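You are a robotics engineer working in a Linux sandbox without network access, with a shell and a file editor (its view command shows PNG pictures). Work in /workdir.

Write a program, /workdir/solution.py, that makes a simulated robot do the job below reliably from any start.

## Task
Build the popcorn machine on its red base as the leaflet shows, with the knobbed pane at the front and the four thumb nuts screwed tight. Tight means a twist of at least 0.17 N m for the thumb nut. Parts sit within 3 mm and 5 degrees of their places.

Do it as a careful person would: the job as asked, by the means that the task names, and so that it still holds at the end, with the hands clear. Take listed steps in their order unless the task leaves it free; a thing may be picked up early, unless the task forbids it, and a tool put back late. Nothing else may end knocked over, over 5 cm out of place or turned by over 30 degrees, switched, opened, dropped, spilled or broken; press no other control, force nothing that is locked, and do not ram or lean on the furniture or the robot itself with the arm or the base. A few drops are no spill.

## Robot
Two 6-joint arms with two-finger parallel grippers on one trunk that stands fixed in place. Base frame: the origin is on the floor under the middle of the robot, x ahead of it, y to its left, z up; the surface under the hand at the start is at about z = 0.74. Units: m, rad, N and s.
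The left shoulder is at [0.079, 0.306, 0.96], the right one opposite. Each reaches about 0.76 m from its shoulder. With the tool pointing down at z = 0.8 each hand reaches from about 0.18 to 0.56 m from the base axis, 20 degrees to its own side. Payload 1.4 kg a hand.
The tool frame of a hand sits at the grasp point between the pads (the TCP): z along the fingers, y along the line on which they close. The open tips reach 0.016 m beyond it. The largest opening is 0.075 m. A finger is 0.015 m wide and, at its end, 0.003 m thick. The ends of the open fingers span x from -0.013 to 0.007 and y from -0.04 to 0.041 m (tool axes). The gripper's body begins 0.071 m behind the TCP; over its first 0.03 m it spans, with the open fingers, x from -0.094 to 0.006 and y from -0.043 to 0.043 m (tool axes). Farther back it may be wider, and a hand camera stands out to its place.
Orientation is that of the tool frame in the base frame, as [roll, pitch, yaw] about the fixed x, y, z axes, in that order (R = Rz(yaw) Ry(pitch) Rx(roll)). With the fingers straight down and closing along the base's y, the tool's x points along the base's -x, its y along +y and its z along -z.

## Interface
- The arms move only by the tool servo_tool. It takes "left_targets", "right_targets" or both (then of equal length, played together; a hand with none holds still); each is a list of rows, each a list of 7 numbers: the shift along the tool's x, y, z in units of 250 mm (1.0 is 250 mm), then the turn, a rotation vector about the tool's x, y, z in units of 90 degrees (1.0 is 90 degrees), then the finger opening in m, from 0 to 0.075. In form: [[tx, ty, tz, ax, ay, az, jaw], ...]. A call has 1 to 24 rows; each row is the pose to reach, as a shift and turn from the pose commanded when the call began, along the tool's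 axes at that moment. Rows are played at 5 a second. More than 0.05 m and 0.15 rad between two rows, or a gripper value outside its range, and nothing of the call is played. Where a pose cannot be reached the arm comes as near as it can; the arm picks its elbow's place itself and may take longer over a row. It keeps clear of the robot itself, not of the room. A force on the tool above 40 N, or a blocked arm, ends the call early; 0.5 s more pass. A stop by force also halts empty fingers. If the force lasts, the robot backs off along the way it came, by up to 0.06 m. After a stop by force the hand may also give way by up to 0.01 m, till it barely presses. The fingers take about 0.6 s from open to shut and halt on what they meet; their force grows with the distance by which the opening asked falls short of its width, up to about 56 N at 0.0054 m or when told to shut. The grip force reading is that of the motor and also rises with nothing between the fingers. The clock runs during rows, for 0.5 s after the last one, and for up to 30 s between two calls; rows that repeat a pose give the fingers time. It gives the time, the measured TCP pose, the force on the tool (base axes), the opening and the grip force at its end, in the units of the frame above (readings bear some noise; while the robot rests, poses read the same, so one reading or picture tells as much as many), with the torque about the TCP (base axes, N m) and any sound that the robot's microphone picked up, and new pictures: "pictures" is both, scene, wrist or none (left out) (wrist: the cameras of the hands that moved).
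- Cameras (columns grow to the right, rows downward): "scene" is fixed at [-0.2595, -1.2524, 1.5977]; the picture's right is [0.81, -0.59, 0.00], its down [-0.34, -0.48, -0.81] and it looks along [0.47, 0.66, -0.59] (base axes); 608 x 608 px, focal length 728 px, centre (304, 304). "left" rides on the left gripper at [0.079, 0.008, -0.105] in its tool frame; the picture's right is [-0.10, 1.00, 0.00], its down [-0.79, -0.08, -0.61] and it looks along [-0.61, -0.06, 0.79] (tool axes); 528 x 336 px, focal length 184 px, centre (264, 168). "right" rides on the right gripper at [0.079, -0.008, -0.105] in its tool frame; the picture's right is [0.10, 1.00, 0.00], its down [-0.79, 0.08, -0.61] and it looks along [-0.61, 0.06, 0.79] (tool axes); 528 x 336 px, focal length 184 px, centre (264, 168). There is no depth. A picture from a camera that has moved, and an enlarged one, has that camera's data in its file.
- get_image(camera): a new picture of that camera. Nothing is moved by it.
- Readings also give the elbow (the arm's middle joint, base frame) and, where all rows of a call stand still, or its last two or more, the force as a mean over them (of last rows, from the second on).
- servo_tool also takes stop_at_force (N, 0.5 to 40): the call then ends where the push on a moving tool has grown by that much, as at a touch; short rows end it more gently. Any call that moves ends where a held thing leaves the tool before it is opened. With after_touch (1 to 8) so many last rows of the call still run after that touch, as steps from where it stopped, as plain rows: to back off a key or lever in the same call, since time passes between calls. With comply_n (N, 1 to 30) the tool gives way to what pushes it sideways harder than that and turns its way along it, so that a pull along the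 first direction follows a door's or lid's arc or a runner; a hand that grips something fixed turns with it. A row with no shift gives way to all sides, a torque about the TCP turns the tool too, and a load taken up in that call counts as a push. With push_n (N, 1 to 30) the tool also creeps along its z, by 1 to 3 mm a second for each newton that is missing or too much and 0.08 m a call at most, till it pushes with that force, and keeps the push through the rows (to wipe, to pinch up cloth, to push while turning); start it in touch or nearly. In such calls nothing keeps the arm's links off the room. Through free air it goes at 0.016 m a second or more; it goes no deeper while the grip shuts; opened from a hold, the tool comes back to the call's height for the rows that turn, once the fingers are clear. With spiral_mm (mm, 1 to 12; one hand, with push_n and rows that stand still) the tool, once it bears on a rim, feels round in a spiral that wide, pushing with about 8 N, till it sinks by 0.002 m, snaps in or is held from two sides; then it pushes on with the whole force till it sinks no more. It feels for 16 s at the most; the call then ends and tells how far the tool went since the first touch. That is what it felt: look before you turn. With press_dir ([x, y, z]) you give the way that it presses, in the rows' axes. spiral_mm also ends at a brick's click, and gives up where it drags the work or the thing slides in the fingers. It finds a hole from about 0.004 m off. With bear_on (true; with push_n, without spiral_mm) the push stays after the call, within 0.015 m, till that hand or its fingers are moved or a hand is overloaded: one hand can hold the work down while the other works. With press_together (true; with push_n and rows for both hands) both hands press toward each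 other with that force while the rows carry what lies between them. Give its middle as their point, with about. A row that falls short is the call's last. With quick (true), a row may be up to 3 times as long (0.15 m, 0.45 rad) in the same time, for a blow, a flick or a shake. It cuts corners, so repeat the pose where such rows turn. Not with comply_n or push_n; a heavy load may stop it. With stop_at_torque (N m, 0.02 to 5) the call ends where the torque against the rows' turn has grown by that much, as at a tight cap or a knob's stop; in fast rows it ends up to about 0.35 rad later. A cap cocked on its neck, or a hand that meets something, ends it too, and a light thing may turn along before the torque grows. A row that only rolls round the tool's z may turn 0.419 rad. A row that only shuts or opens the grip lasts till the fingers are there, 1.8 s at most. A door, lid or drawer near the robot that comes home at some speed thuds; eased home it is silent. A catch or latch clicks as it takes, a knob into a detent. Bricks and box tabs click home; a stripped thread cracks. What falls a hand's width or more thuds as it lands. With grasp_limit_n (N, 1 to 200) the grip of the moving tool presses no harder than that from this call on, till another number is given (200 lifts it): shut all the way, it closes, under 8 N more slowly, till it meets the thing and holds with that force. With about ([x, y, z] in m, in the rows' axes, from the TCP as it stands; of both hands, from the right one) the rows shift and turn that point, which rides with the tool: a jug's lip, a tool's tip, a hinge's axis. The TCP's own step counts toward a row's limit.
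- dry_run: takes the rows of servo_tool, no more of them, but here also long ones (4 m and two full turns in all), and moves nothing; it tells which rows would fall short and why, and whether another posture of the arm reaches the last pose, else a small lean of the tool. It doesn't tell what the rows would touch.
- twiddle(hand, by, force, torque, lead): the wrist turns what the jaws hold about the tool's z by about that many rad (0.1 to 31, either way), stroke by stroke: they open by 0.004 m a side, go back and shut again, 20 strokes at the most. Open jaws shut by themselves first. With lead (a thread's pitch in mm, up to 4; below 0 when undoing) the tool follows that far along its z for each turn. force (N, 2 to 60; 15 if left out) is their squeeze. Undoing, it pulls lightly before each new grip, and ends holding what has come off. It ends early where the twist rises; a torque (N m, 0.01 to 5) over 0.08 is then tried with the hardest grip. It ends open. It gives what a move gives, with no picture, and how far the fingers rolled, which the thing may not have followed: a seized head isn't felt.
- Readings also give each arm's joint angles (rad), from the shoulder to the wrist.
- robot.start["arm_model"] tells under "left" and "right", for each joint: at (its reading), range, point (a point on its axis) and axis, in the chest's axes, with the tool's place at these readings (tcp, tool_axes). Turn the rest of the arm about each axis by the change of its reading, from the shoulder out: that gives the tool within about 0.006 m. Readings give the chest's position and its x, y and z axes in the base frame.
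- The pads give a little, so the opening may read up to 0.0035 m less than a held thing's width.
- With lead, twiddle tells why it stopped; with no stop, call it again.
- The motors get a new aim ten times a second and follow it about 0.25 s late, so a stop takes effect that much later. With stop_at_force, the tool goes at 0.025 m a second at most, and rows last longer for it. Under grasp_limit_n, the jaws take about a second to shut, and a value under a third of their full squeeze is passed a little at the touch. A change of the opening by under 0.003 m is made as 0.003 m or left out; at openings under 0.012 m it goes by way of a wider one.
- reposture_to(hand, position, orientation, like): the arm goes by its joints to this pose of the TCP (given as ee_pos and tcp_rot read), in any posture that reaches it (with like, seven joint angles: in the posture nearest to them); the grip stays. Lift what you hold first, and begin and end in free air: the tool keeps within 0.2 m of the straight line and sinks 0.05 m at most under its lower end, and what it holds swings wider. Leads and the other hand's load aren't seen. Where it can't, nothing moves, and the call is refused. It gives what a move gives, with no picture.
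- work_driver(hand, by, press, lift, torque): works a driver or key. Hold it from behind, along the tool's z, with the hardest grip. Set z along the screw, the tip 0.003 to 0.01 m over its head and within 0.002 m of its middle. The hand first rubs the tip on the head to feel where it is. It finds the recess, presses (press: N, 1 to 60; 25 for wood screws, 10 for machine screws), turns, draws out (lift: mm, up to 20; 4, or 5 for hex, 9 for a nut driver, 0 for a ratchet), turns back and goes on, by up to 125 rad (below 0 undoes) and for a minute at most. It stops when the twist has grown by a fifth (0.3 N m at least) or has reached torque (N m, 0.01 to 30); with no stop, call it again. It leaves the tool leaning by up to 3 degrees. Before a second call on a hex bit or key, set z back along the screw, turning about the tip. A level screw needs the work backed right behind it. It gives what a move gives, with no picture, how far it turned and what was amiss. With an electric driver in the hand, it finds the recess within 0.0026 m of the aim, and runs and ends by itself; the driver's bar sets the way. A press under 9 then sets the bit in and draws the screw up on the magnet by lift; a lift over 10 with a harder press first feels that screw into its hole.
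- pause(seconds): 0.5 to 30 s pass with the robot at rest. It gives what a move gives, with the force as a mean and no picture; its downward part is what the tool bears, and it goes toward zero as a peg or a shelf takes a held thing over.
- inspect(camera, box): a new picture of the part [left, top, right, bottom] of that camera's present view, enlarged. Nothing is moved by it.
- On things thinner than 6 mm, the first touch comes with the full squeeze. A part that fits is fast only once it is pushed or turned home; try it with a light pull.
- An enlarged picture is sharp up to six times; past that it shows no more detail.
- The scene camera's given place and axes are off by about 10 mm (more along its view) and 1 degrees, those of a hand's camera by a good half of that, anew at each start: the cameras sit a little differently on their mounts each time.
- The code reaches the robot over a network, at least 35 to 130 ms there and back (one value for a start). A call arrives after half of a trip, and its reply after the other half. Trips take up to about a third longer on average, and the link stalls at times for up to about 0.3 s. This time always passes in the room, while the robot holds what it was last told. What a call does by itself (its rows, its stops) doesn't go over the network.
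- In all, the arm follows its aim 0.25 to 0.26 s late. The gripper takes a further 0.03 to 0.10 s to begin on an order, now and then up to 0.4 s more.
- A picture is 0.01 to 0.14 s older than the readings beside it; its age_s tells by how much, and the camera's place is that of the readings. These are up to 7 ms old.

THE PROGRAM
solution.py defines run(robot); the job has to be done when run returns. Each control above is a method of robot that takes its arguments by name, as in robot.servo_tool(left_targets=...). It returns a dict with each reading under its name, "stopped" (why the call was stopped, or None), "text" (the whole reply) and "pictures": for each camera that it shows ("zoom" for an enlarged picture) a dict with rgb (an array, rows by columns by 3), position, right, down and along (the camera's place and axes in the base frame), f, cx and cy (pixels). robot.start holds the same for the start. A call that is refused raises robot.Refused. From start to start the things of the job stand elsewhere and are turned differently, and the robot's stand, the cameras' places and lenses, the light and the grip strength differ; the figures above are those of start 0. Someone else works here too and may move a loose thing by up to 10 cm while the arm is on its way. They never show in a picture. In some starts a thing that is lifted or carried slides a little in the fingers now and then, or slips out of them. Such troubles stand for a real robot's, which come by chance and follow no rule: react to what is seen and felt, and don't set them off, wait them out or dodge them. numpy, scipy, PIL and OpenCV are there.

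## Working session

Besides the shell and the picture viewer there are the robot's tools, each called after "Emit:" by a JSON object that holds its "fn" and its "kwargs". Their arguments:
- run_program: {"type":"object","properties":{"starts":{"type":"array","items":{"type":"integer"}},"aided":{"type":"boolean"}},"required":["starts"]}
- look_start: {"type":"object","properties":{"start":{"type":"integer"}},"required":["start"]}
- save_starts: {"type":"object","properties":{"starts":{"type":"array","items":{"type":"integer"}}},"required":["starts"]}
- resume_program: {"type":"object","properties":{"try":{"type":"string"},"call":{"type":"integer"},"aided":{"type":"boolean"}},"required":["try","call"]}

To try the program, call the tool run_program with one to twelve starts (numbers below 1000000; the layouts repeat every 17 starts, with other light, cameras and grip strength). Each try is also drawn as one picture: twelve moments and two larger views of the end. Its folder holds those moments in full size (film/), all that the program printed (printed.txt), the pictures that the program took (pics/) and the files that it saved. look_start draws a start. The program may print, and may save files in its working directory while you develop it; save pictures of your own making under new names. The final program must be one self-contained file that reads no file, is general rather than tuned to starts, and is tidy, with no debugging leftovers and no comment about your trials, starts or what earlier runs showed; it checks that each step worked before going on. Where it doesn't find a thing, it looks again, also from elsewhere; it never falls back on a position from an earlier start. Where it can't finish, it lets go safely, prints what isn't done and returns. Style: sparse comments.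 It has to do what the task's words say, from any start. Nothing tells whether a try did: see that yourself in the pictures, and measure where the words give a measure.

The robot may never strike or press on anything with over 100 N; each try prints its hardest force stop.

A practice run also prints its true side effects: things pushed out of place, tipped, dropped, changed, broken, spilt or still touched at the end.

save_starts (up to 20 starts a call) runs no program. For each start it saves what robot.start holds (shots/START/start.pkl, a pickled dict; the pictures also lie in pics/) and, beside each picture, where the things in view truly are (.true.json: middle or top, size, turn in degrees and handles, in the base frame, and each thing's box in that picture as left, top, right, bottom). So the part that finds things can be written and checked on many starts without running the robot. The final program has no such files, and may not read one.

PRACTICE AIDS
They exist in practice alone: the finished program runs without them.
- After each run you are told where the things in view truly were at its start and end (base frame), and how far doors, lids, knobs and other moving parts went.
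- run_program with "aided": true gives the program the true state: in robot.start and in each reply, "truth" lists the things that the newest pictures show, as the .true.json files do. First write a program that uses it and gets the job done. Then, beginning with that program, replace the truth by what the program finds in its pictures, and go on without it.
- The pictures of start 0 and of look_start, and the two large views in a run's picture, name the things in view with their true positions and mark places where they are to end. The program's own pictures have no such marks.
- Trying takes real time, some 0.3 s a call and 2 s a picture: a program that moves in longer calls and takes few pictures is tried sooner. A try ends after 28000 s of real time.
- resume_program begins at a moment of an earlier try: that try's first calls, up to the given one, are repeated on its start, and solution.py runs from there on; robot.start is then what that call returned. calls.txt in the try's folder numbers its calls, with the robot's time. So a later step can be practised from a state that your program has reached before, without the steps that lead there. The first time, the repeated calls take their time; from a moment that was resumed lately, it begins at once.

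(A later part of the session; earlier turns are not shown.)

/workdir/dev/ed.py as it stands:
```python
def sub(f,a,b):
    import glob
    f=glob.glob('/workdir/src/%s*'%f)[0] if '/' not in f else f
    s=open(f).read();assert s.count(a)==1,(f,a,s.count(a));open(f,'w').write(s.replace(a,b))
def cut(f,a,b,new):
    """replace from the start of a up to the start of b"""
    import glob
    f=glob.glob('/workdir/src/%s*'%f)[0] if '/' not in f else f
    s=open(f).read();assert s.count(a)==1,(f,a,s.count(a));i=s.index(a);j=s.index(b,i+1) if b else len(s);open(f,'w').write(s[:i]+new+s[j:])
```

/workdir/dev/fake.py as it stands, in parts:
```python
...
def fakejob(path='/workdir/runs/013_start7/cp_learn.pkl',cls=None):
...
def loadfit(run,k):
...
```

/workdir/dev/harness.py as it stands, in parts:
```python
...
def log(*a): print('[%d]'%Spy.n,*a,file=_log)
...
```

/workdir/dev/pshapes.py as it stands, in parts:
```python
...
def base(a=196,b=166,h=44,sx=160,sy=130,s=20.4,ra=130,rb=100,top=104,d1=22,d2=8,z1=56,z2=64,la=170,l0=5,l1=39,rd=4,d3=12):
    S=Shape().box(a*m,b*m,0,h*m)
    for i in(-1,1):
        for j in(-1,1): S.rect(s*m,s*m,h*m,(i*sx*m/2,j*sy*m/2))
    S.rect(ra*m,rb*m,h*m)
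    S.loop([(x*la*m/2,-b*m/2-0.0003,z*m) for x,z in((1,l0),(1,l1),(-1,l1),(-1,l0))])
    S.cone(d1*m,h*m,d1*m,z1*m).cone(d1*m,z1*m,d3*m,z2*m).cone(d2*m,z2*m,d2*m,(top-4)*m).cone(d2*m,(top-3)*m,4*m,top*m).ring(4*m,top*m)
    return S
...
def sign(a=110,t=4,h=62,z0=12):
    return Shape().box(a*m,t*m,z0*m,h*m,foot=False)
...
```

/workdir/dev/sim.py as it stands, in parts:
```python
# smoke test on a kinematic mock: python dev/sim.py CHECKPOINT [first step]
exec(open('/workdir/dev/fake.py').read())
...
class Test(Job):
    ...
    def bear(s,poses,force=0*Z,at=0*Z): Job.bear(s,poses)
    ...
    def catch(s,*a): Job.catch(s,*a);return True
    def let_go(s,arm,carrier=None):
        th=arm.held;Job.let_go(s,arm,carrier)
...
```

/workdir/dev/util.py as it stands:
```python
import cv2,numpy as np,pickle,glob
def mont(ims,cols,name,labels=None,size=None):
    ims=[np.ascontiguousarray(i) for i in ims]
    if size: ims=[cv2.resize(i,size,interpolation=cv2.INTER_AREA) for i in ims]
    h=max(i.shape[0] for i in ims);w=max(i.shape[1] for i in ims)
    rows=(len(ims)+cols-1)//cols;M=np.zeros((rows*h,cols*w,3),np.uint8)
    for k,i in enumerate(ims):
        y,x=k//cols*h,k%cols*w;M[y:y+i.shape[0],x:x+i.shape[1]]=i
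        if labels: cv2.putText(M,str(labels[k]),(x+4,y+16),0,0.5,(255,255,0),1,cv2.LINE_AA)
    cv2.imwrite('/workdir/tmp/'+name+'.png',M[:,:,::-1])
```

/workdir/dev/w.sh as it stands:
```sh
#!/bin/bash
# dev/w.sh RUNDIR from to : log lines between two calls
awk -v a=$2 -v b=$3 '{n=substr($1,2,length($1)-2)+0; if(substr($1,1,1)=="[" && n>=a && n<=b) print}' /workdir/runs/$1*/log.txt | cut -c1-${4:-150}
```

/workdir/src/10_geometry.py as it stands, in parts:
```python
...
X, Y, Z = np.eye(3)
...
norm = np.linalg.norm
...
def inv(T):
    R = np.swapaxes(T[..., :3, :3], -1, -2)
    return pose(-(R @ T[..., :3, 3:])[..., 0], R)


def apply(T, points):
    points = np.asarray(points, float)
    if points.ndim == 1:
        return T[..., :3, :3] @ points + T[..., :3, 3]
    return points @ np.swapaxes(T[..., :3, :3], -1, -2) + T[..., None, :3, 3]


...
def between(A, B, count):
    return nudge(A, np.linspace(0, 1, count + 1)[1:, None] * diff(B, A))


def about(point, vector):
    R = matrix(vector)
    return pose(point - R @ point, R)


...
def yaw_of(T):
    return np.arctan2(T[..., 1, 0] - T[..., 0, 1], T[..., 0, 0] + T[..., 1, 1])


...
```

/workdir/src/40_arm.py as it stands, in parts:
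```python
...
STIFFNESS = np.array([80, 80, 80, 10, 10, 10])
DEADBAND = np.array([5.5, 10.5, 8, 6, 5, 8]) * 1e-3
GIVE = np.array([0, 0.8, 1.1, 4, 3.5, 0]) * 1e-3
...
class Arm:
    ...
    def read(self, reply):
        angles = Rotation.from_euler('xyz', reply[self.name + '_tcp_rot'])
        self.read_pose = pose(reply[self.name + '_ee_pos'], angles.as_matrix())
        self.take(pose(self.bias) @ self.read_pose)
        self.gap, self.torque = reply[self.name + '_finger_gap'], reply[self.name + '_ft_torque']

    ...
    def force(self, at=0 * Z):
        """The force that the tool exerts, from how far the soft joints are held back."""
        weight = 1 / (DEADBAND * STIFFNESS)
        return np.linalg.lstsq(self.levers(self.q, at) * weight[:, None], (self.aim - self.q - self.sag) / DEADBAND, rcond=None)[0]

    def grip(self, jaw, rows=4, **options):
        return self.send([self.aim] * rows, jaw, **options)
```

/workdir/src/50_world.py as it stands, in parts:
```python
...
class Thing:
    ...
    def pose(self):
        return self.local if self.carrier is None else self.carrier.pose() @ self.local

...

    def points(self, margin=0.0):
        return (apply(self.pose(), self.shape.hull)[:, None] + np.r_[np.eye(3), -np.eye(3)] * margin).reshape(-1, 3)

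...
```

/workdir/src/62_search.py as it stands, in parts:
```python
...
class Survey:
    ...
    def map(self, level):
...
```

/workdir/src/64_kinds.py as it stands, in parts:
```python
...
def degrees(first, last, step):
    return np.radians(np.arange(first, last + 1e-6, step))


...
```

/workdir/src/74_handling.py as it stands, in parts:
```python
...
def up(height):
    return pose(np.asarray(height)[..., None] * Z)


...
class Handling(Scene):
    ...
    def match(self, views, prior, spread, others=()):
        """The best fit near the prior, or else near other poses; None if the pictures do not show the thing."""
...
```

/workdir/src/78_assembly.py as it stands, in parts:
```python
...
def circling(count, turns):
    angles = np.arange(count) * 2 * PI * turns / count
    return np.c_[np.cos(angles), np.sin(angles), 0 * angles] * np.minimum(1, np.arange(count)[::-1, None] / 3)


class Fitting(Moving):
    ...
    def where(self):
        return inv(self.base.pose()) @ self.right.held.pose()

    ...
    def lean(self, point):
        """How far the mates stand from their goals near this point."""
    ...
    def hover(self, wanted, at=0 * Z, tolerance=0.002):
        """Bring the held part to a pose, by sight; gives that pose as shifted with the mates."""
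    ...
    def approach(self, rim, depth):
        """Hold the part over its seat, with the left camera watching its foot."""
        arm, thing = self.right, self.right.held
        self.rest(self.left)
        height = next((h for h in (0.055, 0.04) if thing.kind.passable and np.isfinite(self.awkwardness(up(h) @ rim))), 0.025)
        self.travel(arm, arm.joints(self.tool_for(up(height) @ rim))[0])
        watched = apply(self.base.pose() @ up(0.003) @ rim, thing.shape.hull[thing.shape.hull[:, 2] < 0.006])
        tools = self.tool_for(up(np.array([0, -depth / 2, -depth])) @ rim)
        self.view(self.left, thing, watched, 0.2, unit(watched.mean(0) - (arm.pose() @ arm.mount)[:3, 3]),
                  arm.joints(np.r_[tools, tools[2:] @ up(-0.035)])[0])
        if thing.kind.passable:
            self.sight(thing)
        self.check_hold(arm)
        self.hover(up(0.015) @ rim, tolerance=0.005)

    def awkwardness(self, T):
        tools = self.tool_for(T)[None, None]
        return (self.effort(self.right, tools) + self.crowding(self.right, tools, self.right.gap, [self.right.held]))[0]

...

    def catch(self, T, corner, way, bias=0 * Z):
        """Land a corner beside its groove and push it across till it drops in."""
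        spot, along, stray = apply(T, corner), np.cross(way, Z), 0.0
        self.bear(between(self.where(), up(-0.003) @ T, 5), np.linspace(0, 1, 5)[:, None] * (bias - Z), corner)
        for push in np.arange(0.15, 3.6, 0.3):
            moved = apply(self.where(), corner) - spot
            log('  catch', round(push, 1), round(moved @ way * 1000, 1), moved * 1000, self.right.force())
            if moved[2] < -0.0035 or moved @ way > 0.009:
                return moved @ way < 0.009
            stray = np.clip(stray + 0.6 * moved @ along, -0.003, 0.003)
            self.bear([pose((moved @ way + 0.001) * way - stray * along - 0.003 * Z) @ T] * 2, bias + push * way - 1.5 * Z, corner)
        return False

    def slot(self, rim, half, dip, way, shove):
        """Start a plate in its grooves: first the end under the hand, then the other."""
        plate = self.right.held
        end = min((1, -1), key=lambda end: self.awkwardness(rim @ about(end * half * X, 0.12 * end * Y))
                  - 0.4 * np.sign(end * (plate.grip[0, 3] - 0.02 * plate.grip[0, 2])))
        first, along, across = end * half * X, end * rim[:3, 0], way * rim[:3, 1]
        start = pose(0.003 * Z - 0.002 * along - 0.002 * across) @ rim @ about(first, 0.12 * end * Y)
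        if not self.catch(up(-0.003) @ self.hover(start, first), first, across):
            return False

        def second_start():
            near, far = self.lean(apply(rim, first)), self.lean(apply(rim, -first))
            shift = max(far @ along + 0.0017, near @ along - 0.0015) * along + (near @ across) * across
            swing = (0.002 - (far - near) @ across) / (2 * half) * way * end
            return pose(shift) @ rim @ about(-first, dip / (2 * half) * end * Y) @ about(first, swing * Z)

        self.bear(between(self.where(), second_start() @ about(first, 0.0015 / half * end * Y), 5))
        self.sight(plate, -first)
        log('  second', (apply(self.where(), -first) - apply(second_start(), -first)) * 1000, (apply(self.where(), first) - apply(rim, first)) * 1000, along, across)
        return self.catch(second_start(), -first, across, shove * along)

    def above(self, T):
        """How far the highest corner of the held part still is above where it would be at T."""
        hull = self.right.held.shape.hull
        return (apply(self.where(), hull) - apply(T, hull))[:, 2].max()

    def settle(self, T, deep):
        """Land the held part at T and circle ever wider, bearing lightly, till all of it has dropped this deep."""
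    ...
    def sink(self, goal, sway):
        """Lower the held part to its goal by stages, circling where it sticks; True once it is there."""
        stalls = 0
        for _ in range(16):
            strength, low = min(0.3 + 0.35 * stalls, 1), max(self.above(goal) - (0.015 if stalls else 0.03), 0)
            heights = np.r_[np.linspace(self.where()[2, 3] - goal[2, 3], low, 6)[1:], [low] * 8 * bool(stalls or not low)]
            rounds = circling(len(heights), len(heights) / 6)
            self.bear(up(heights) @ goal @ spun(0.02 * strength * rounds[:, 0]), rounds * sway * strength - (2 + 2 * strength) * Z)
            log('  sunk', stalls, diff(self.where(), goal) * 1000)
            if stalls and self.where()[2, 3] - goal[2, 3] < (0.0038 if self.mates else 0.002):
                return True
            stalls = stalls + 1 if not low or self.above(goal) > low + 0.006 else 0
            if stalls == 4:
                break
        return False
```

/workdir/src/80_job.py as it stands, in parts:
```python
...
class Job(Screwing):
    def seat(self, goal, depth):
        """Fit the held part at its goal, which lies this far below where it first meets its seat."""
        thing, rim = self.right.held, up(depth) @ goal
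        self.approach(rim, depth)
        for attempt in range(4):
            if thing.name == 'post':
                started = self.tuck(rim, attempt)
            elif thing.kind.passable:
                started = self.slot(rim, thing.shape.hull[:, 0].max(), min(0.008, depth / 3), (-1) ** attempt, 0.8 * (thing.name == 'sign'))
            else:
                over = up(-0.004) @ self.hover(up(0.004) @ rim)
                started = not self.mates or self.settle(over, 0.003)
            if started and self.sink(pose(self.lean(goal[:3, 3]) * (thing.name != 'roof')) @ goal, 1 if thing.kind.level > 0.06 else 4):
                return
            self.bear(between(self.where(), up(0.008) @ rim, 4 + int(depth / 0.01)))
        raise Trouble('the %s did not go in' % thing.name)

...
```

```bash
cd /workdir; cat dev/m.py; dev/w.sh 033_start12 738 741 170; python - <<'E'
exec(open('/workdir/dev/fake.py').read())
np.set_printoptions(precision=1,suppress=True)
job=fakejob('/workdir/runs/033_start12/cp_trouble_0759.pkl')
t=job.right.held;print(t.grip[:3,3]*1000,t.grip[:3,2],np.degrees(yaw_of(job.base.pose())),job.base.pose()[:3,3]*1000)
T=inv(job.base.pose())@t.pose();print(T[:3,3]*1000,T[:3,0],job.right.q)
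E
grep "TRUTH 8" runs/033_start12/log.txt | cut -c150-
```

```text
import sys,glob,cv2
sys.path.insert(0,'/workdir/dev')
from util import mont
ims=[];labels=[]
for k in sys.argv[1:]:
    if 's' in k or k[0]=='0': run=glob.glob('/workdir/runs/%s*'%k.replace('s','_start'))[0];continue
    one=k.endswith('a') or k.endswith('b');f=sorted(glob.glob(run+'/fits/*_%s.jpg'%k.rstrip('ab')))[0];im=cv2.imread(f)[...,::-1]
    for i in (['ab'.index(k[-1])] if one else range(im.shape[1]//528)): ims.append(im[:,528*i:528*i+528]);labels.append(f.split('/')[-1][:-4])
mont(ims,3,'x',labels)
[738]    fit 0738_247 base/r 0.00 0.50 [ 1.4 -0.1 -2.9 -3.1  3.9 -8.1]
[738]    fit 0738_248 post/r 0.00 0.50 [  2.7  -3.   -3.6  -7.6 -13.5  24.8]
[738]    fit 0738_249 post/r 0.84 0.46 [ 0.2  0.   0.3 -1.3 -0.3 -0.7]
[740]    fit 0740_250 base/l 0.79 0.99 [-0.  -0.4  2.  -1.5  0.4  0.1]
[740]    fit 0740_251 narrow pane/l 0.55 0.68 [ 0.3 -0.1  0.7 -1.7  1.6 -0.6]
[740]    fit 0740_252 post/l 0.68 0.60 [-0.1 -0.1 -0.1  0.5  0.9 -1.7]
[740]    fit 0740_253 post/l 0.59 0.35 [0.  0.  0.1 0.  0.5 0.1]
[740]    sight [-0.1 -0.   0.1  0.1 -0.  -0.3] [-0.5 -0.  -0.1 -2.   0.9  0.9] [ 0.4 -0.3  2.  -1.2  0.8 -0.3]
[740]    leans [array([ 2.1, -0.8]), array([-2.1,  1.3])]
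[740] hover [ 0.7  0.3 -0.2 -4.3 -9.7  1.6]
[741]   catch 0.2 1.6 [1.6 2.  1.5] [ 1.3  0.  -1.7]
[  0.   0. 119.] [-0.8  0.  -0.6] -59.5754982503945 [ 390.5 -437.3  788.5]
[ 76.7   2.5 139.2] [ 0. -1. -0.] [-0.7  0.4  1.2  1.2 -0.8 -1.1]
d', [-1.0, -1.0, 78.0], 0), ('post', [79.0, 66.0, 59.0], 0), ('post', [80.0, -64.0, 59.0], 0), ('post', [-80.0, 64.0, 59.0], 0), ('post', [-80.0, -65.0, 59.0], 0)]
```

```bash
cd /workdir; python dev/m.py 033s12 251 252 253b 249b; ls runs/033_start12/fits | grep -E "^07(38|40).*jpg" | tr '\n' ' '
```

```text
0738_247.jpg 0738_248.jpg 0738_249.jpg 0740_250.jpg 0740_251.jpg 0740_252.jpg 0740_253.jpg 
```

View /workdir/tmp/x.png

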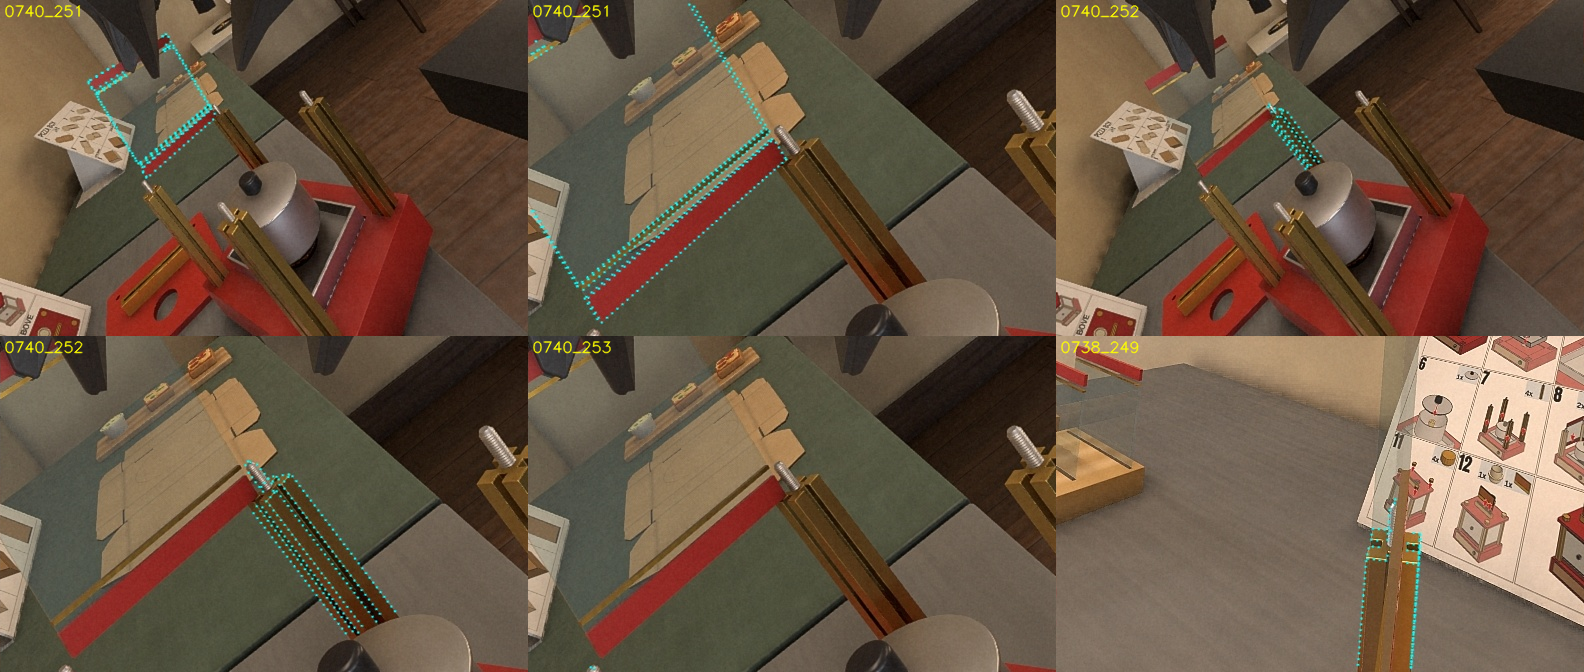

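```bash
cd /workdir; dev/w.sh 033_start15 655 1222 130 | grep -E "hover|catch|second|sunk|TROUBLE|!|direct|gap|PLACED" | python -c "
import sys
L=sys.stdin.read().split('\n');out=[]
for i,l in enumerate(L):
    if 'catch' in l and i+1<len(L) and 'catch' in L[i+1]: continue
    if 'hover' in l and i+1<len(L) and 'hover' in L[i+1]: continue
    out.append(l)
print('\n'.join(out[:34]+['...']+out[-24:]))"
```

```text
[670] hover [  0.9   0.5   1.5  14.7 -13.4  -2.2]
[671]   catch 0.2 -1.7 [ 0.6 -1.7 -5.3] [ 0.2  0.1 -0.6]
[676]   second [-3.  -1.8  6.5] [-2.4 -0.5 -6.6] [1. 0. 0.] [0. 1. 0.]
[688]   catch 3.4 7.1 [ 1.5  7.1 -3.1] [ 3.  -4.7 -3.6]
[705] hover [-0.4 -0.6  1.   0.8  2.9 -3.9]
[713]   catch 2.2 12.1 [  0.6 -12.1  -0.5] [-0.3  2.3 -2.9]
[719] hover [ 1.2 -1.1  2.1  1.8 -9.9 -1.7]
[723]   catch 1.0 12.3 [ 0.6 12.3  1. ] [ 0.8 -0.8 -2.3]
[734] hover [-0.2 -0.5 -1.2 -2.7  2.9 -6.2]
[743]   catch 2.5 11.1 [  1.7 -11.1  -2.2] [-1.4  1.7 -2.5]
[745] TROUBLE the wide pane did not go in persist>install>seat:2112
[746] direct wide pane 0.71
[765] hover [ 1.3 -0.1 -0.6  6.8 -2.2  0.9]
[766]   catch 0.2 -4.1 [ 0.2 -4.1 -4.8] [ 0.8  0.3 -1. ]
[771]   second [-1.4 -2.7  5. ] [-0.4 -0.1 -7.8] [1. 0. 0.] [0. 1. 0.]
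[783]   catch 3.4 5.1 [-0.   5.1  1.4] [ 3.6 -4.7 -4.8]
[790] hover [ 0.3 -1.  -0.5  0.8 -7.3  3.4]
[799]   catch 2.5 12.2 [ -0.6 -12.2  -1. ] [-2.3  1.7 -2.6]
[805] hover [-0.4 -0.7 -1.6  3.7 -2.1 -0.2]
[806]   catch 0.2 -2.3 [ 1.1 -2.3 -4.6] [ 1.1  0.1 -1.1]
[811]   second [-1.6 -2.2  5.3] [-0.4  0.3 -7.5] [1. 0. 0.] [0. 1. 0.]
[823]   catch 3.4 5.9 [0.2 5.9 1.1] [ 3.3 -5.  -3.5]
[840] hover [-0.8  0.8  1.3  3.3  2.4 -2.6]
[849]   catch 2.5 12.1 [ -0.5 -12.1  -2.4] [-1.5  1.8 -2.6]
[851] TROUBLE the wide pane did not go in persist>install>seat:2112
[852] direct wide pane 0.71
[871] hover [ 0.8 -0.9  2.4  3.2  3.9  1.8]
[872]   catch 0.2 -4.6 [-1.4 -4.6 -5.3] [ 0.3  0.2 -1.7]
[877]   second [-3.  -0.9  4.6] [-1.4  1.9 -8.4] [1. 0. 0.] [0. 1. 0.]
[883]   catch 1.6 9.5 [-1.4  9.5 -4. ] [-2.8 -2.9 -0.7]
[894] hover [-0.2 -1.5 -0.9 -3.2  3.  -3.5]
[895]   catch 0.2 3.3 [ 0.2 -3.3 -3.6] [ 2.2 -0.2 -2.4]
[900]   second [-1.5 -2.3  6.6] [ 0.8  2.8 -6.1] [1. 0. 0.] [-0. -1. -0.]
[901]   catch 0.2 2.8 [ 1.6 -2.8 -5.2] [ 2.8 -0.  -4.2]
...
[1155] hover [-3.6  1.2 -1.1  7.  13.6  1.1]
[1158]   catch 0.7 4.1 [-4.3 -4.1 -4.5] [-3.6 -0.9 -0.3]
[1163]   second [-3.5 -3.   6.7] [ 2.5  5.9 -7.5] [1. 0. 0.] [-0. -1. -0.]
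[1165]   catch 0.4 3.9 [-2.5 -3.9 -4.8] [-1.4 -0.6 -1.6]
[1166]   sunk 0 [  7.6  -0.4  86.5  -7.4 -26.7  -1.6]
[1167]   sunk 0 [  6.1  -0.4  50.6  -7.  -25.6  -0.2]
[1168]   sunk 0 [  6.3  -0.4  15.3  -3.  -21.2   0.2]
[1169]   sunk 0 [ 4.   0.8  4.7 -3.5 -3.  -9.6]
[1170]   sunk 1 [ 4.3  1.4  4.5  0.9 -1.1 -9.9]
[1171]   sunk 2 [ 3.1  0.4  4.5  1.3  1.4 -8.2]
[1172]   sunk 3 [ 3.3  1.3  4.9  1.4  1.5 -8.6]
[1194] hover [-0.4 -1.8  5.7 -7.2 -6.1  0.9]
[1195]   catch 0.2 1.0 [ 0.3  1.  -3.7] [-0.6 -0.1  0.6]
[1200]   second [-1.9  1.5 -1.1] [  2.   12.5 -11.3] [1. 0. 0.] [0. 1. 0.]
[1201]   catch 0.2 3.3 [ 3.7  3.3 -7.3] [ 0.3  0.5 -0.9]
[1202]   sunk 0 [  7.1   8.7  86.4  30.5 -31.2  -0.6]
[1203]   sunk 0 [  8.9  10.4  53.6  27.5 -34.2  -3.2]
[1204]   sunk 0 [  7.9  11.6  22.2  34.  -29.4  -3. ]
[1205]   sunk 0 [  3.8  13.3   2.1  35.8  -9.  -10.6]
[1206]   sunk 1 [ 3.  13.6  2.9 39.4 -9.2 -8.7]
[1212] PLACED wide pane [ 19.8  12.9   9.7  -0.9 -12.3 -19.1] 3.5
[1215]   ! servo_tool {'heard': 'thud'}
[1222] TROUBLE the wide pane is not where it was persist>install>sits>sight:1858
```

```bash
cd /workdir; cat > dev/catch.py <<'E'
import sys,glob,re
import numpy as np
for d in sorted(glob.glob('/workdir/runs/%s_start*'%sys.argv[1]),key=lambda d:int(d.split('start')[-1])):
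    L=open(d+'/log.txt').read().split('\n');step=0;out={};grp=[];stage='1'
    for l in L+['x']:
        m=re.match(r'\[(\d+)\]   catch (\S+) (\S+) \[(.*?)\]',l)
        if m: grp.append((float(m[2]),float(m[3]),float(m[4].replace('-',' -').split()[2])));continue
        if grp:
            p,w,z=grp[-1];ok=z<-3.5 and w<9
            out.setdefault(step,[]).append('%s%s'%(stage,('' if len(grp)==1 else '~%.0f/%.0f'%(p,w)) if ok else 'X(%s%.0f z%.0f>%.0f)'%('stuck' if w<9 else '',w,grp[0][2],z)));grp=[];stage='1'
        if ' second ' in l: stage='2'
        m=re.match(r'\[\d+\] STEP (\d+)',l)
        if m: step=int(m[1])
    print(d.split('start')[-1],' | '.join('%d: %s'%(k,' '.join(v[:7])+('..%d'%len(v) if len(v)>7 else '')) for k,v in out.items()))
E
python dev/catch.py 033
```

```text
0 9: 1 2 | 10: 1 2X(20 z2>-4) 1 2X(9 z3>1) 1 2 | 11: 1 2~1/4 | 12: 1 2~1/5 | 19: 1~1/4 2~0/2
2 9: 1~0/4 2 | 10: 1 2 | 11: 1 2 | 12: 1 2 | 19: 1~2/4 2~0/2
5 9: 1 2 | 10: 1 2 | 11: 1X(11 z1>1) 1X(11 z1>-4) 1 2~2/4 | 12: 1~1/5 2~1/6 | 19: 1~1/3 2~0/2
7 9: 1 2 | 10: 1 2 | 11: 1X(19 z3>-3) 1X(11 z1>-2) 1 2~2/5 | 12: 1~0/-0 2~2/5 | 19: 1 2~0/2
12 9: 1X(14 z1>1) 1X(12 z1>0) 1X(9 z2>2) 1X(12 z2>-4) 1X(15 z1>-4) 1X(12 z1>0) 1X(11 z2>1)..35 | 11: 1 2X(10 z3>2) 1~0/-2 2X(11 z6>5) 1X(10 z-3>-8) 1~0/-3 2~1/8 | 12: 1~1/8 2~2/8 | 19: 1 2~0/1
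14 9: 1 2 | 10: 1 2 | 11: 1 2~2/6 | 12: 1~0/1 2~1/5
15 9: 1 2 | 10: 1 2 | 11: 1 2X(stuck7 z1>-3) 1X(12 z2>-0) 1X(12 z1>1) 1X(11 z1>-2) 1 2X(stuck5 z2>1)..30 | 12: 1~0/-1 2~1/6
16 9: 1 2 | 10: 1 2 | 11: 1 2 | 12: 1 2~3/5 | 19: 1~1/5 2~0/4
```

```bash
cd /workdir; for s in 0 2 5 7 12 14 15 16; do echo "s$s $(grep -E '  second' runs/033_start$s/log.txt | head -9 | sed -E 's/\] +second//; s/\[ ?-?[01]\. +-?[01]\. +-?0\.\] .*/ /; s/ +/ /g' | cut -c2- | tr '\n' ';')"; done | cut -c1-420; dev/w.sh 033_start15 766 783 140 | grep -v "fit"
```

```text
s0 661 [0.4 0.2 5.7] [ 0.1 -0.1 -6.7] ;715 [3.9 3.9 6. ] [ 2.1 3. -6.9] ;731 [0.7 1.1 3.5] [-1.1 -0. -7.7] ;752 [0.8 2.5 5.5] [-0.3 1.2 -7.4] ;803 [-1.7 0.3 1.7] [ -0.9 0.3 -10.1] ;853 [-1.6 -1.3 3.1] [-1. -1.2 -9.4] ;1764 [-2.8 0.5 4.3] [-1.5 1.5 -5.6] ;
s2 561 [-0.1 0.7 3.6] [-0.8 -0.7 -8. ] ;614 [ 0.1 -0.5 2.3] [-1. -1.8 -8.8] ;664 [-1.2 -0.2 4.4] [-1. 0.1 -7.2] ;712 [ 1. -2.1 0.1] [ -0.3 -0.2 -10.7] ;1395 [-0.6 1. 3.2] [ 1.4 0.5 -6. ] ;
s5 775 [0.7 1.5 6.1] [ 1.1 0.7 -6.8] ;839 [-0.4 -0.5 3.7] [ 0.1 -1.1 -8. ] ;938 [-1.8 -1.7 3.7] [-1.4 0.4 -8.9] ;999 [-1.4 -0.8 2.9] [-1.1 -0.4 -8.9] ;1721 [-0.8 0.6 2.8] [-0.1 1.6 -6.9] ;
s7 700 [-1.7 3.2 6.3] [-2. 3.6 -6.3] ;783 [ 0.2 -0.3 3.6] [-0.5 -0.9 -7.3] ;910 [-3.1 -3.3 3.5] [-2.3 -0.7 -8.9] ;966 [-2.3 -0.5 3. ] [-1.5 0. -9.4] ;1626 [-2.7 -0.4 3.2] [-1.6 -0. -5.4] ;
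s12 1009 [-0.9 0.4 5.6] [ 1.3 0.3 -6.8] ;1097 [-2. 1. 5.6] [ 1.3 0.6 -7. ] ;1285 [-1.9 1.9 6.4] [ 1. 1.4 -6.4] ;1938 [ 1.5 -1.3 4.8] [-1.2 -2.2 -6.9] ;1960 [0.2 0. 7.8] [-2.4 0.5 -5.7] ;1985 [1.7 0.6 5.8] [-1.2 0.5 -6.8] ;2092 [-5.2 1.8 4.8] [-2.9 2.6 -8.2] ;3138 [ 0.1 -0.2 -0.1] [ 1.2 -1. -8.4] ;
s14 614 [-0.3 -0.7 2.5] [-0.7 -1.6 -9. ] ;667 [-0.6 -0.4 6.1] [-0.7 -1.6 -5.1] ;737 [-2.1 -1.5 3.1] [-1.4 -0.2 -8.9] ;804 [-1.3 -0.5 1.7] [ 0. 1. -10.1] ;
s15 562 [1.6 2.4 3.2] [ 1.6 1.4 -8.6] ;611 [ 2.4 0.4 -0.8] [ 1. -1. -11.9] ;676 [-3. -1.8 6.5] [-2.4 -0.5 -6.6] ;771 [-1.4 -2.7 5. ] [-0.4 -0.1 -7.8] ;811 [-1.6 -2.2 5.3] [-0.4 0.3 -7.5] ;877 [-3. -0.9 4.6] [-1.4 1.9 -8.4] ;900 [-1.5 -2.3 6.6] [ 0.8 2.8 -6.1] ;920 [-3.4 -0.2 7. ] [-1.9 5.1 -5.9] ;1024 [-1.7 -2.8 8.2] [ 1.7 3.1 -3.4] ;
s16 962 [0.1 1.8 4.7] [ 0.5 2.8 -7.5] ;1023 [1. 2.4 4.1] [ 1.6 2. -8.2] ;1099 [-1.8 -1.1 6.8] [-1.6 0.3 -6.2] ;1146 [-0.4 -0.7 4.4] [-1. 1.6 -6.4] ;1949 [-0.1 2.4 4.5] [ 0.8 2.4 -4.4] ;
[766]   catch 0.2 -4.1 [ 0.2 -4.1 -4.8] [ 0.8  0.3 -1. ]
[771]    sight [-0.8  1.3 -0.7  0.4  0.6  0.6] [-0.1  0.   0.4  2.1 -3.4  1.1] [ 0.1 -3.2  1.3  1.8 -0.8 -0.7]
[771]    leans [array([1.3, 1.7]), array([-0.2, -1.5])]
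[771]   second [-1.4 -2.7  5. ] [-0.4 -0.1 -7.8] [1. 0. 0.] [0. 1. 0.]
[772]   catch 0.2 -2.9 [-4.2 -2.9  1.5] [ 1.  -0.7 -3.4]
[773]   catch 0.4 -2.5 [-0.5 -2.5  1.8] [-1.  -1.1 -2.3]
[774]   catch 0.7 -1.6 [-0.3 -1.6  1.3] [-0.1 -1.1 -3.6]
[775]   catch 1.0 1.2 [0.1 1.2 1.6] [-0.5 -1.7 -2.6]
[776]   catch 1.3 2.4 [-0.3  2.4  1.4] [-0.4 -2.3 -2.4]
[777]   catch 1.6 2.8 [0.3 2.8 1.6] [ 0.  -2.8 -2.7]
[778]   catch 1.9 3.2 [0.4 3.2 1.5] [ 1.  -2.9 -3.4]
[779]   catch 2.2 3.6 [-0.   3.6  1.4] [ 1.2 -3.3 -3.3]
[780]   catch 2.5 4.3 [0.2 4.3 1.5] [ 1.2 -4.  -2.8]
[781]   catch 2.8 4.4 [0.4 4.4 1.4] [ 2.6 -4.2 -4. ]
[782]   catch 3.1 4.6 [0.3 4.6 1.2] [ 3.4 -4.3 -4.6]
[783]   catch 3.4 5.1 [-0.   5.1  1.4] [ 3.6 -4.7 -4.8]
```

```bash
cd /workdir; ls runs/033_start15/fits | grep -E "^0(76[7-9]|77[01]).*jpg" | tr '\n' ' '; python - <<'E'
exec(open('/workdir/dev/fake.py').read())
fs=sorted(glob.glob('/workdir/runs/033_start15/fits/0771_*.pkl'))+sorted(glob.glob('/workdir/runs/033_start15/fits/0769_*.pkl'))
ims=[]
for f in fs:
    name,T,prior,score,views=loadfit('033_start15',f.split('_')[-1][:-4]);print(name,score)
    if 'pane' in name or (name=='post/r' and len(ims)<3):
        for sh,p,sc in views:
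            ims.append(cv2.resize(p.rgb[::-1,::-1,::-1],None,fx=1.5,fy=1.5,interpolation=cv2.INTER_CUBIC))
cv2.imwrite('/workdir/tmp/x.png',np.vstack([np.hstack(ims[:2]),np.hstack(ims[2:4])]))
E
```

```text
0769_348.jpg 0769_349.jpg 0769_350.jpg 0771_351.jpg 0771_352.jpg 0771_353.jpg 0771_354.jpg base/l 0.7035687093271429
wide pane/l 0.6616657058025031
post/l 0.4017175625906017
post/l 0.6258833742718652
base/r 0
post/r 0
post/r 0.7428949348079246
```

View /workdir/tmp/x.png

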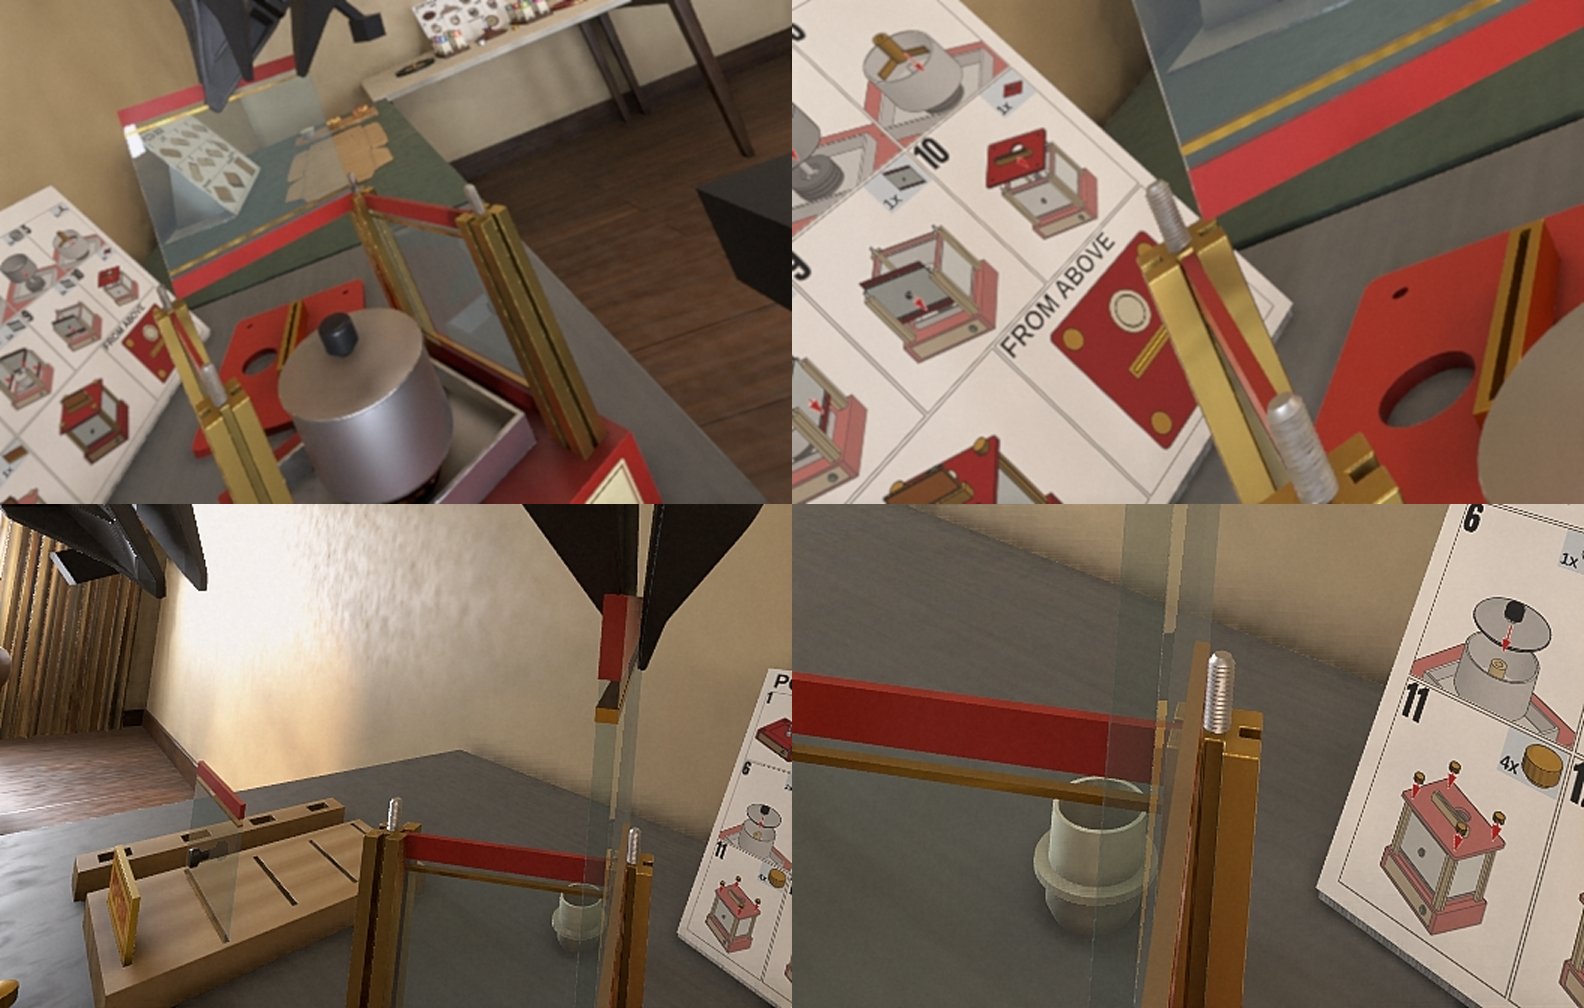

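```bash
cd /workdir; python - <<'E'
import glob,re
import numpy as np
R={'1':[],'2':[]}
for d in sorted(glob.glob('/workdir/runs/033_start*')):
    L=open(d+'/log.txt').read().split('\n');stage='1';prev=False;step=0
    for l in L:
        m=re.match(r'\[\d+\] STEP (\d+)',l)
        if m: step=int(m[1])
        m=re.match(r'\[(\d+)\]   catch (\S+) (\S+) \[(.*?)\]',l)
        if m and not prev and step<19 and not(d.endswith('12') and step==9): R[stage].append((float(m[3])-2,float(m[4].replace('-',' -').split()[2])));stage='1'
        prev=bool(m)
        if ' second ' in l: stage='2'
for k,v in R.items():
    v=np.array(v);print(k,'drop',np.sort(v[v[:,1]<-3.5,0]).round(1).tolist());print('  no',[(round(a,1),b) for a,b in sorted(map(tuple,v[v[:,1]>=-3.5].tolist()))])
E
cat > dev/t53.py <<'E'
exec(open('/workdir/dev/fake.py').read())
np.set_printoptions(precision=1,suppress=True,linewidth=200)
def recs(d):
    f=open(d+'/sends.pkl','rb');out=[]
    while 1:
        try: out.append(pickle.load(f))
        except Exception: return out
if __name__=='__main__':
  for d in sorted(glob.glob('/workdir/runs/033_start*')):
    R=[r for r in recs(d) if r[1]==-1 and r[2][:3]==['steer','line','reach'] and r[9] and not r[8]]
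    lag=np.array([r[5][-1]-r[6] for r in R]);mv=np.array([r[6]-r[4] for r in R]);q=np.array([r[6] for r in R])
    out=[]
    for j in range(6):
        ok=abs(mv[:,j])>.01;s=np.sign(mv[ok,j]);A=np.c_[s,1+0*s];c=np.linalg.lstsq(A,lag[ok,j],rcond=None)[0]
        out.append('%4.1f %+5.1f ~%3.1f'%(c[0]*1e3,c[1]*1e3,np.std(lag[ok,j]-A@c)*1e3))
    print(d[-2:],len(R),' | '.join(out))
E
python dev/t53.py
```

```text
1 drop [-6.6, -6.4, -6.1, -5.6, -4.6, -4.3, -4.1, -4.0, -3.7, -3.7, -3.6, -3.5, -3.3, -3.0, -3.0, -2.4, -2.4, -2.2, -2.2, -1.5, -1.0, -1.0, -0.9, -0.5, 0.0, 0.5, 0.9, 1.0, 1.0, 1.2, 1.2, 1.3, 1.8]
  no [(-7.9, 0.8), (-6.0, 2.0), (-4.6, 4.5), (-4.4, 2.2), (-4.2, 2.4), (-3.8, -2.2), (-3.7, 1.3), (-3.2, -2.4), (-3.1, 0.8), (-3.1, 1.0), (-2.6, -3.3), (-2.4, -0.6), (-2.1, -3.3), (-2.1, 0.2), (-2.0, -3.0), (-1.8, -2.5), (-1.5, -3.3), (-1.4, 1.3), (-1.1, -3.3), (-0.1, 0.6), (1.0, -3.4), (1.8, 3.3), (2.2, 1.1)]
2 drop [-5.0, -4.0, -2.3, -2.3, -2.3, -2.2, -2.0, -1.4, -1.3, -1.1, -1.0, -0.9, -0.8, -0.7, -0.6, -0.5, 0.6, 0.8, 1.3, 1.6]
  no [(-6.8, 8.2), (-5.1, 0.5), (-4.9, 1.5), (-4.8, 0.7), (-4.5, 0.4), (-3.9, 1.2), (-3.7, 4.8), (-3.6, 0.2), (-3.5, 0.6), (-3.4, 0.6), (-3.4, 1.1), (-3.3, -0.1), (-3.1, 2.6), (-2.8, 0.3), (-2.8, 4.4), (-2.6, 2.8), (-2.4, 3.1), (-2.1, 1.6), (-2.0, 0.5), (-2.0, 5.6), (-1.2, 5.6), (-0.6, 5.1), (0.4, 2.6), (0.7, -2.0), (1.5, 1.7)]
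t0 134  3.3  +1.3 ~4.4 | 12.7  -2.5 ~5.7 |  5.5  +3.3 ~7.6 |  5.8  -2.3 ~6.8 |  6.6  +0.9 ~3.8 |  7.2  +0.5 ~4.1
12 157  6.9  +1.1 ~2.0 | 14.9  -3.8 ~4.9 |  7.7  -1.6 ~6.0 |  8.0  -0.7 ~5.9 |  8.1  +2.4 ~4.7 |  6.5  -0.1 ~5.8
14 140  6.8  +2.7 ~2.4 | 14.3  -3.0 ~6.0 |  6.3  +0.3 ~10.1 |  5.7  -2.2 ~7.6 |  7.3  +2.3 ~3.6 |  6.7  +3.5 ~4.1
15 140  5.6  +0.5 ~2.0 | 15.4  -4.5 ~5.0 |  6.7  +2.9 ~8.8 |  6.9  -2.0 ~7.2 |  5.2  -0.0 ~2.0 |  8.2  +0.9 ~3.0
16 188  6.8  +1.5 ~2.1 | 11.6  +0.6 ~4.7 |  7.5  -4.0 ~7.4 |  9.1  +3.2 ~5.5 |  5.9  +1.4 ~3.0 |  8.2  +1.4 ~3.1
t2 110  5.0  +2.6 ~3.0 | 13.7  +0.8 ~4.9 |  8.8  -2.8 ~7.7 |  6.7  -2.6 ~6.3 |  7.6  +0.1 ~2.7 |  6.6  +3.5 ~3.9
t5 123  8.2  -0.9 ~3.0 | 13.2  -3.0 ~5.1 |  6.7  +3.0 ~7.5 |  3.6  -6.4 ~5.4 |  7.5  +2.7 ~4.7 |  8.8  -1.1 ~3.8
t7 122  4.6  +0.2 ~3.4 | 15.2  -2.3 ~3.8 |  7.4  +0.1 ~5.9 |  3.9  -3.7 ~6.5 |  6.0  +1.3 ~3.1 |  6.9  +0.9 ~4.5
```

```bash
cd /workdir; python - <<'E'
exec(open('dev/ed.py').read())
cut('78',"    def catch(self","    def above(self",'''    def catch(self, T, corner, way, bias=0 * Z):
        """Lower a corner into its groove; if it lands beside it, push it across till it drops in."""
        spot, along, stray = apply(T, corner), np.cross(way, Z), 0.0
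        self.bear(between(self.where(), up(-0.004) @ T, 6), np.linspace(0, 1, 6)[:, None] * bias, corner)
        if (apply(self.where(), corner) - spot) @ way > 0.003:
            way = -way
        for push in np.arange(0, 3.1, 0.3):
            moved = apply(self.where(), corner) - spot
            log('  catch', round(push, 1), round(moved @ way * 1000, 1), moved * 1000, self.right.force())
            if moved[2] < -0.0035 or moved @ way > 0.008:
                return abs(moved @ way) < 0.008
            stray = np.clip(stray + 0.6 * moved @ along, -0.003, 0.003)
            aim = (moved @ way + 0.001) * way - stray * along + (min(moved[2], 0.001) - 0.003) * Z
            self.bear([pose(aim) @ T] * 2, bias + push * way - 1.2 * Z, corner)
        return False

    def lodge(self, T, corner, along, across):
        """Press a pane's end against its post and work it from side to side; True if it has gone home in the groove."""
        sway = circling(18, 2)[:, 1:2] * across
        self.bear(pose(0.0035 * sway + 0.002 * along) @ between(self.where(), T, 18), 0.5 * along + 0.4 * sway, corner)
        moved = apply(self.where(), corner) - apply(T, corner)
        log('  lodged', round(moved @ along * 1000, 1), round(moved @ across * 1000, 1), round(moved[2] * 1000, 1))
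        return moved @ along > -0.0005 and abs(moved @ across) < 0.006

    def slot(self, rim, half, dip, way):
        """Start a plate in its grooves: first the end under the hand, with the other lifted clear of its stud, then that."""
        plate = self.right.held
        rigid, side = plate.name == 'sign', np.sign(plate.grip[0, 3] - 0.02 * plate.grip[0, 2])
        end, tilt = min(itertools.product((1, -1), (0.12,) if rigid else (0.2, 0.16)),
                        key=lambda lean: self.awkwardness(rim @ about(lean[0] * half * X, lean[0] * lean[1] * Y)) - 0.4 * lean[0] * side - 9 * lean[1])
        first, along, across, inset = end * half * X, end * rim[:3, 0], way * rim[:3, 1], 0.002 if rigid else 0.0008
        start = pose(0.003 * Z - inset * (along + across)) @ rim @ about(first, tilt * end * Y)
        log('  slot', end, tilt, way)
        if not self.catch(up(-0.003) @ self.hover(start, first), first, across):
            return False
        raised = about(first, 0.0015 / half * end * Y)
        dipped = rim @ about(-first, dip / (2 * half) * end * Y) @ about(first, inset / (2 * half) * way * end * Z) @ raised
        if not rigid and not self.lodge(dipped, first, along, across):
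            return False
        over = self.hover(pose((0.0017 if rigid else 0.0007) * along) @ dipped, -first, 0.003 if rigid else 0.002)
        log('  second', (apply(self.where(), -first) - apply(over, -first)) * 1000, (apply(self.where(), first) - apply(rim, first)) * 1000, along, across)
        return self.catch(over @ inv(raised), -first, across, 0.8 * rigid * along)

''')
sub('78',"""(0.0038 if self.mates else 0.002):
                return True
""","""(0.0038 if self.mates else 0.002):
                foot = self.right.held.foot()
                return norm((apply(self.where(), foot) - apply(goal, foot))[:, :2], axis=1).max() < 0.008
""")
sub('78',"thing.shape.hull[thing.shape.hull[:, 2] < 0.006])","thing.foot())")
sub('50',"    def points(self, margin","    def foot(self):\n        return self.shape.hull[self.shape.hull[:, 2] < 0.006]\n\n    def points(self, margin")
sub('80',"min(0.008, depth / 3), (-1) ** attempt, 0.8 * (thing.name == 'sign'))","min(0.008, depth / 3), (-1) ** attempt)")
sub('40',"DEADBAND = np.array([5.5, 10.5, 8, 6, 5, 8]) * 1e-3","DEADBAND = np.array([5.5, 12, 7.5, 6, 6, 7.5]) * 1e-3")
s=open('dev/sim.py').read()
s=s.replace("    def let_go(s,arm","    def lodge(s,*a): Job.lodge(s,*a);return True\n    def let_go(s,arm");open('dev/sim.py','w').write(s)
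E
grep -h "HELD" runs/033_start*/log.txt | sed -E 's/ +/ /g' | cut -c1-170 | head -22; grep -c HELD runs/033_start*/log.txt | tr '\n' ' '
```

```text
[388] HELD [ 2.8 4.1 7.4 28. -26.7 -0.4] [ 0.8 -24. -3.7 15.4 1.8 1.2] [ 7.9 -46.3 3.2 -22.4 -2.3 11.9] 1
[1342] HELD [ -2.3 -2.8 -13.3 -29.3 8.2 2.7] [ 2.8 -0.6 3.3 -2.5 10. -6. ] [ 11.2 24.1 20.1 0.1 34.2 -13.6] 1
[1347] HELD [ 0.1 -3.5 -15.8 -34.9 4.2 -4.8] [ 2.2 -3.9 21.3 -21.8 10.3 -8.5] [ 9.7 26.4 35.5 -25.2 43.7 -29. ] 1
[2021] HELD [ 1.5 -0.1 6.4 -5.5 -60.7 2.6] [ -6.4 1.7 14.1 -80. -1. -21.1] [-12.5 9.8 24.2 -32.2 -8.2 -27.5] 2
[411] HELD [ 0.1 0.9 8.7 13.5 -8.9 -3. ] [ 1.2 -14.2 22.6 -30.6 1.7 -0.2] [ 7.7 -36.6 25.9 -32.5 9.3 -3.6] 1
[2109] HELD [ 0.8 2.3 7.7 5.9 -28.8 -0.2] [ 6.4 -45. -35. 42.3 8.6 10.4] [ 12.3 -79.2 -53. 56.6 -10. 2. ] 1
[2120] HELD [ 0.9 2.2 7. 8.7 -20.3 1.3] [ 7.2 -45. -35. 66.4 -15.2 11.9] [ 12.8 -70.3 -58.2 74. -21.8 2.1] 2
[2137] HELD [ 2.9 -2.4 11.5 -10.4 -18.7 -7.9] [ 3.7 -45. -35. 80. -14.9 11.5] [ -4.7 -61.2 -83.8 111.1 -5.2 25. ] 1
[2236] HELD [ 4.7 -1.6 6.6 2.2 -18.6 -1. ] [-0.2 0. 6.7 3.8 3. -0.5] [ -4.3 -17.5 8.9 4.4 0.9 -2.6] 1
[2246] HELD [ 9. 1.4 13.1 2.2 -36.5 1. ] [ 0.2 -2.7 17.5 1.4 1.8 -0. ] [ 7.2 -26.3 8.2 -10.5 1.7 8.5] 1
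[2460] HELD [-4.4 7.9 -5.9 17.9 32.7 16.7] [-10. 7.8 7.6 8. -9.9 -9. ] [ 5.5 -2.8 -3.3 54. -18.3 12.8] 1
[2470] HELD [-4.2 1.1 -6.8 16.4 33.8 -2.2] [ 4.3 3.4 10.1 4.4 -5.1 -5.6] [ 6.1 0.8 15.7 42. -17.4 12. ] 1
[1046] HELD [ 3.1 0.7 8.7 11. -33.5 -5.3] [ 0.6 -20. 0. -9.6 -6.6 17.7] [ -5.1 -37.4 1.2 -25.8 -6.5 13.6] 1
[420] HELD [ 1.7 1.9 10. 21.4 -16.1 -3.8] [ 0.3 -17.8 -10.3 -4.9 1.9 1.1] [ 5.9 -42.1 -4.1 -20.4 6.2 -4.7] 1
[860] HELD [ 3.6 -0.4 9.5 -3.4 -23.5 -4.8] [-1.5 -3.4 19.4 -9.2 2.3 -5.7] [ -6.8 -23.9 10.2 -6.2 10.5 -6.6] 1
[867] HELD [ 2.6 -0.1 10. 0.7 -22.3 -8.3] [ -1.4 -9. 25.9 -23.3 8.9 -12.7] [ -7.3 -30.8 15.9 -14. 8.1 -9.5] 2
[341] HELD [ 5.4 -4.1 10.2 -19.1 -33.4 -10.4] [ 2.7 -42.5 2.4 -14.5 4.7 -3.9] [ 1.9 -61.9 -11.3 -40.6 20.6 -7. ] 1
[645] HELD [ 5.1 2.5 13. 12.7 -28.1 1.3] [ 0.3 -4.3 20.3 -2.3 0.7 -1.1] [ 0.4 -27.2 8.3 -4.5 7.1 -12. ] 1
[657] HELD [ 1. 2. 7.9 11.5 -15.1 3.1] [ 0.6 -5.5 -1.3 -5.9 3.7 2.6] [ 2. -28.5 -2.1 -5.4 0.4 10.6] 1
[721] HELD [-3. -0. -7.8 0.4 16.1 4.8] [ -0. 0.5 -24.9 26.2 0.1 15.2] [ -0.7 -14.1 6.1 -1.5 -5.3 7.2] 1
runs/033_start0/log.txt:0 runs/033_start12/log.txt:4 runs/033_start14/log.txt:0 runs/033_start15/log.txt:8 runs/033_start16/log.txt:1 runs/033_start2/log.txt:1 runs/033_start5/log.txt:2 runs/033_start7/log.txt:4 
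```

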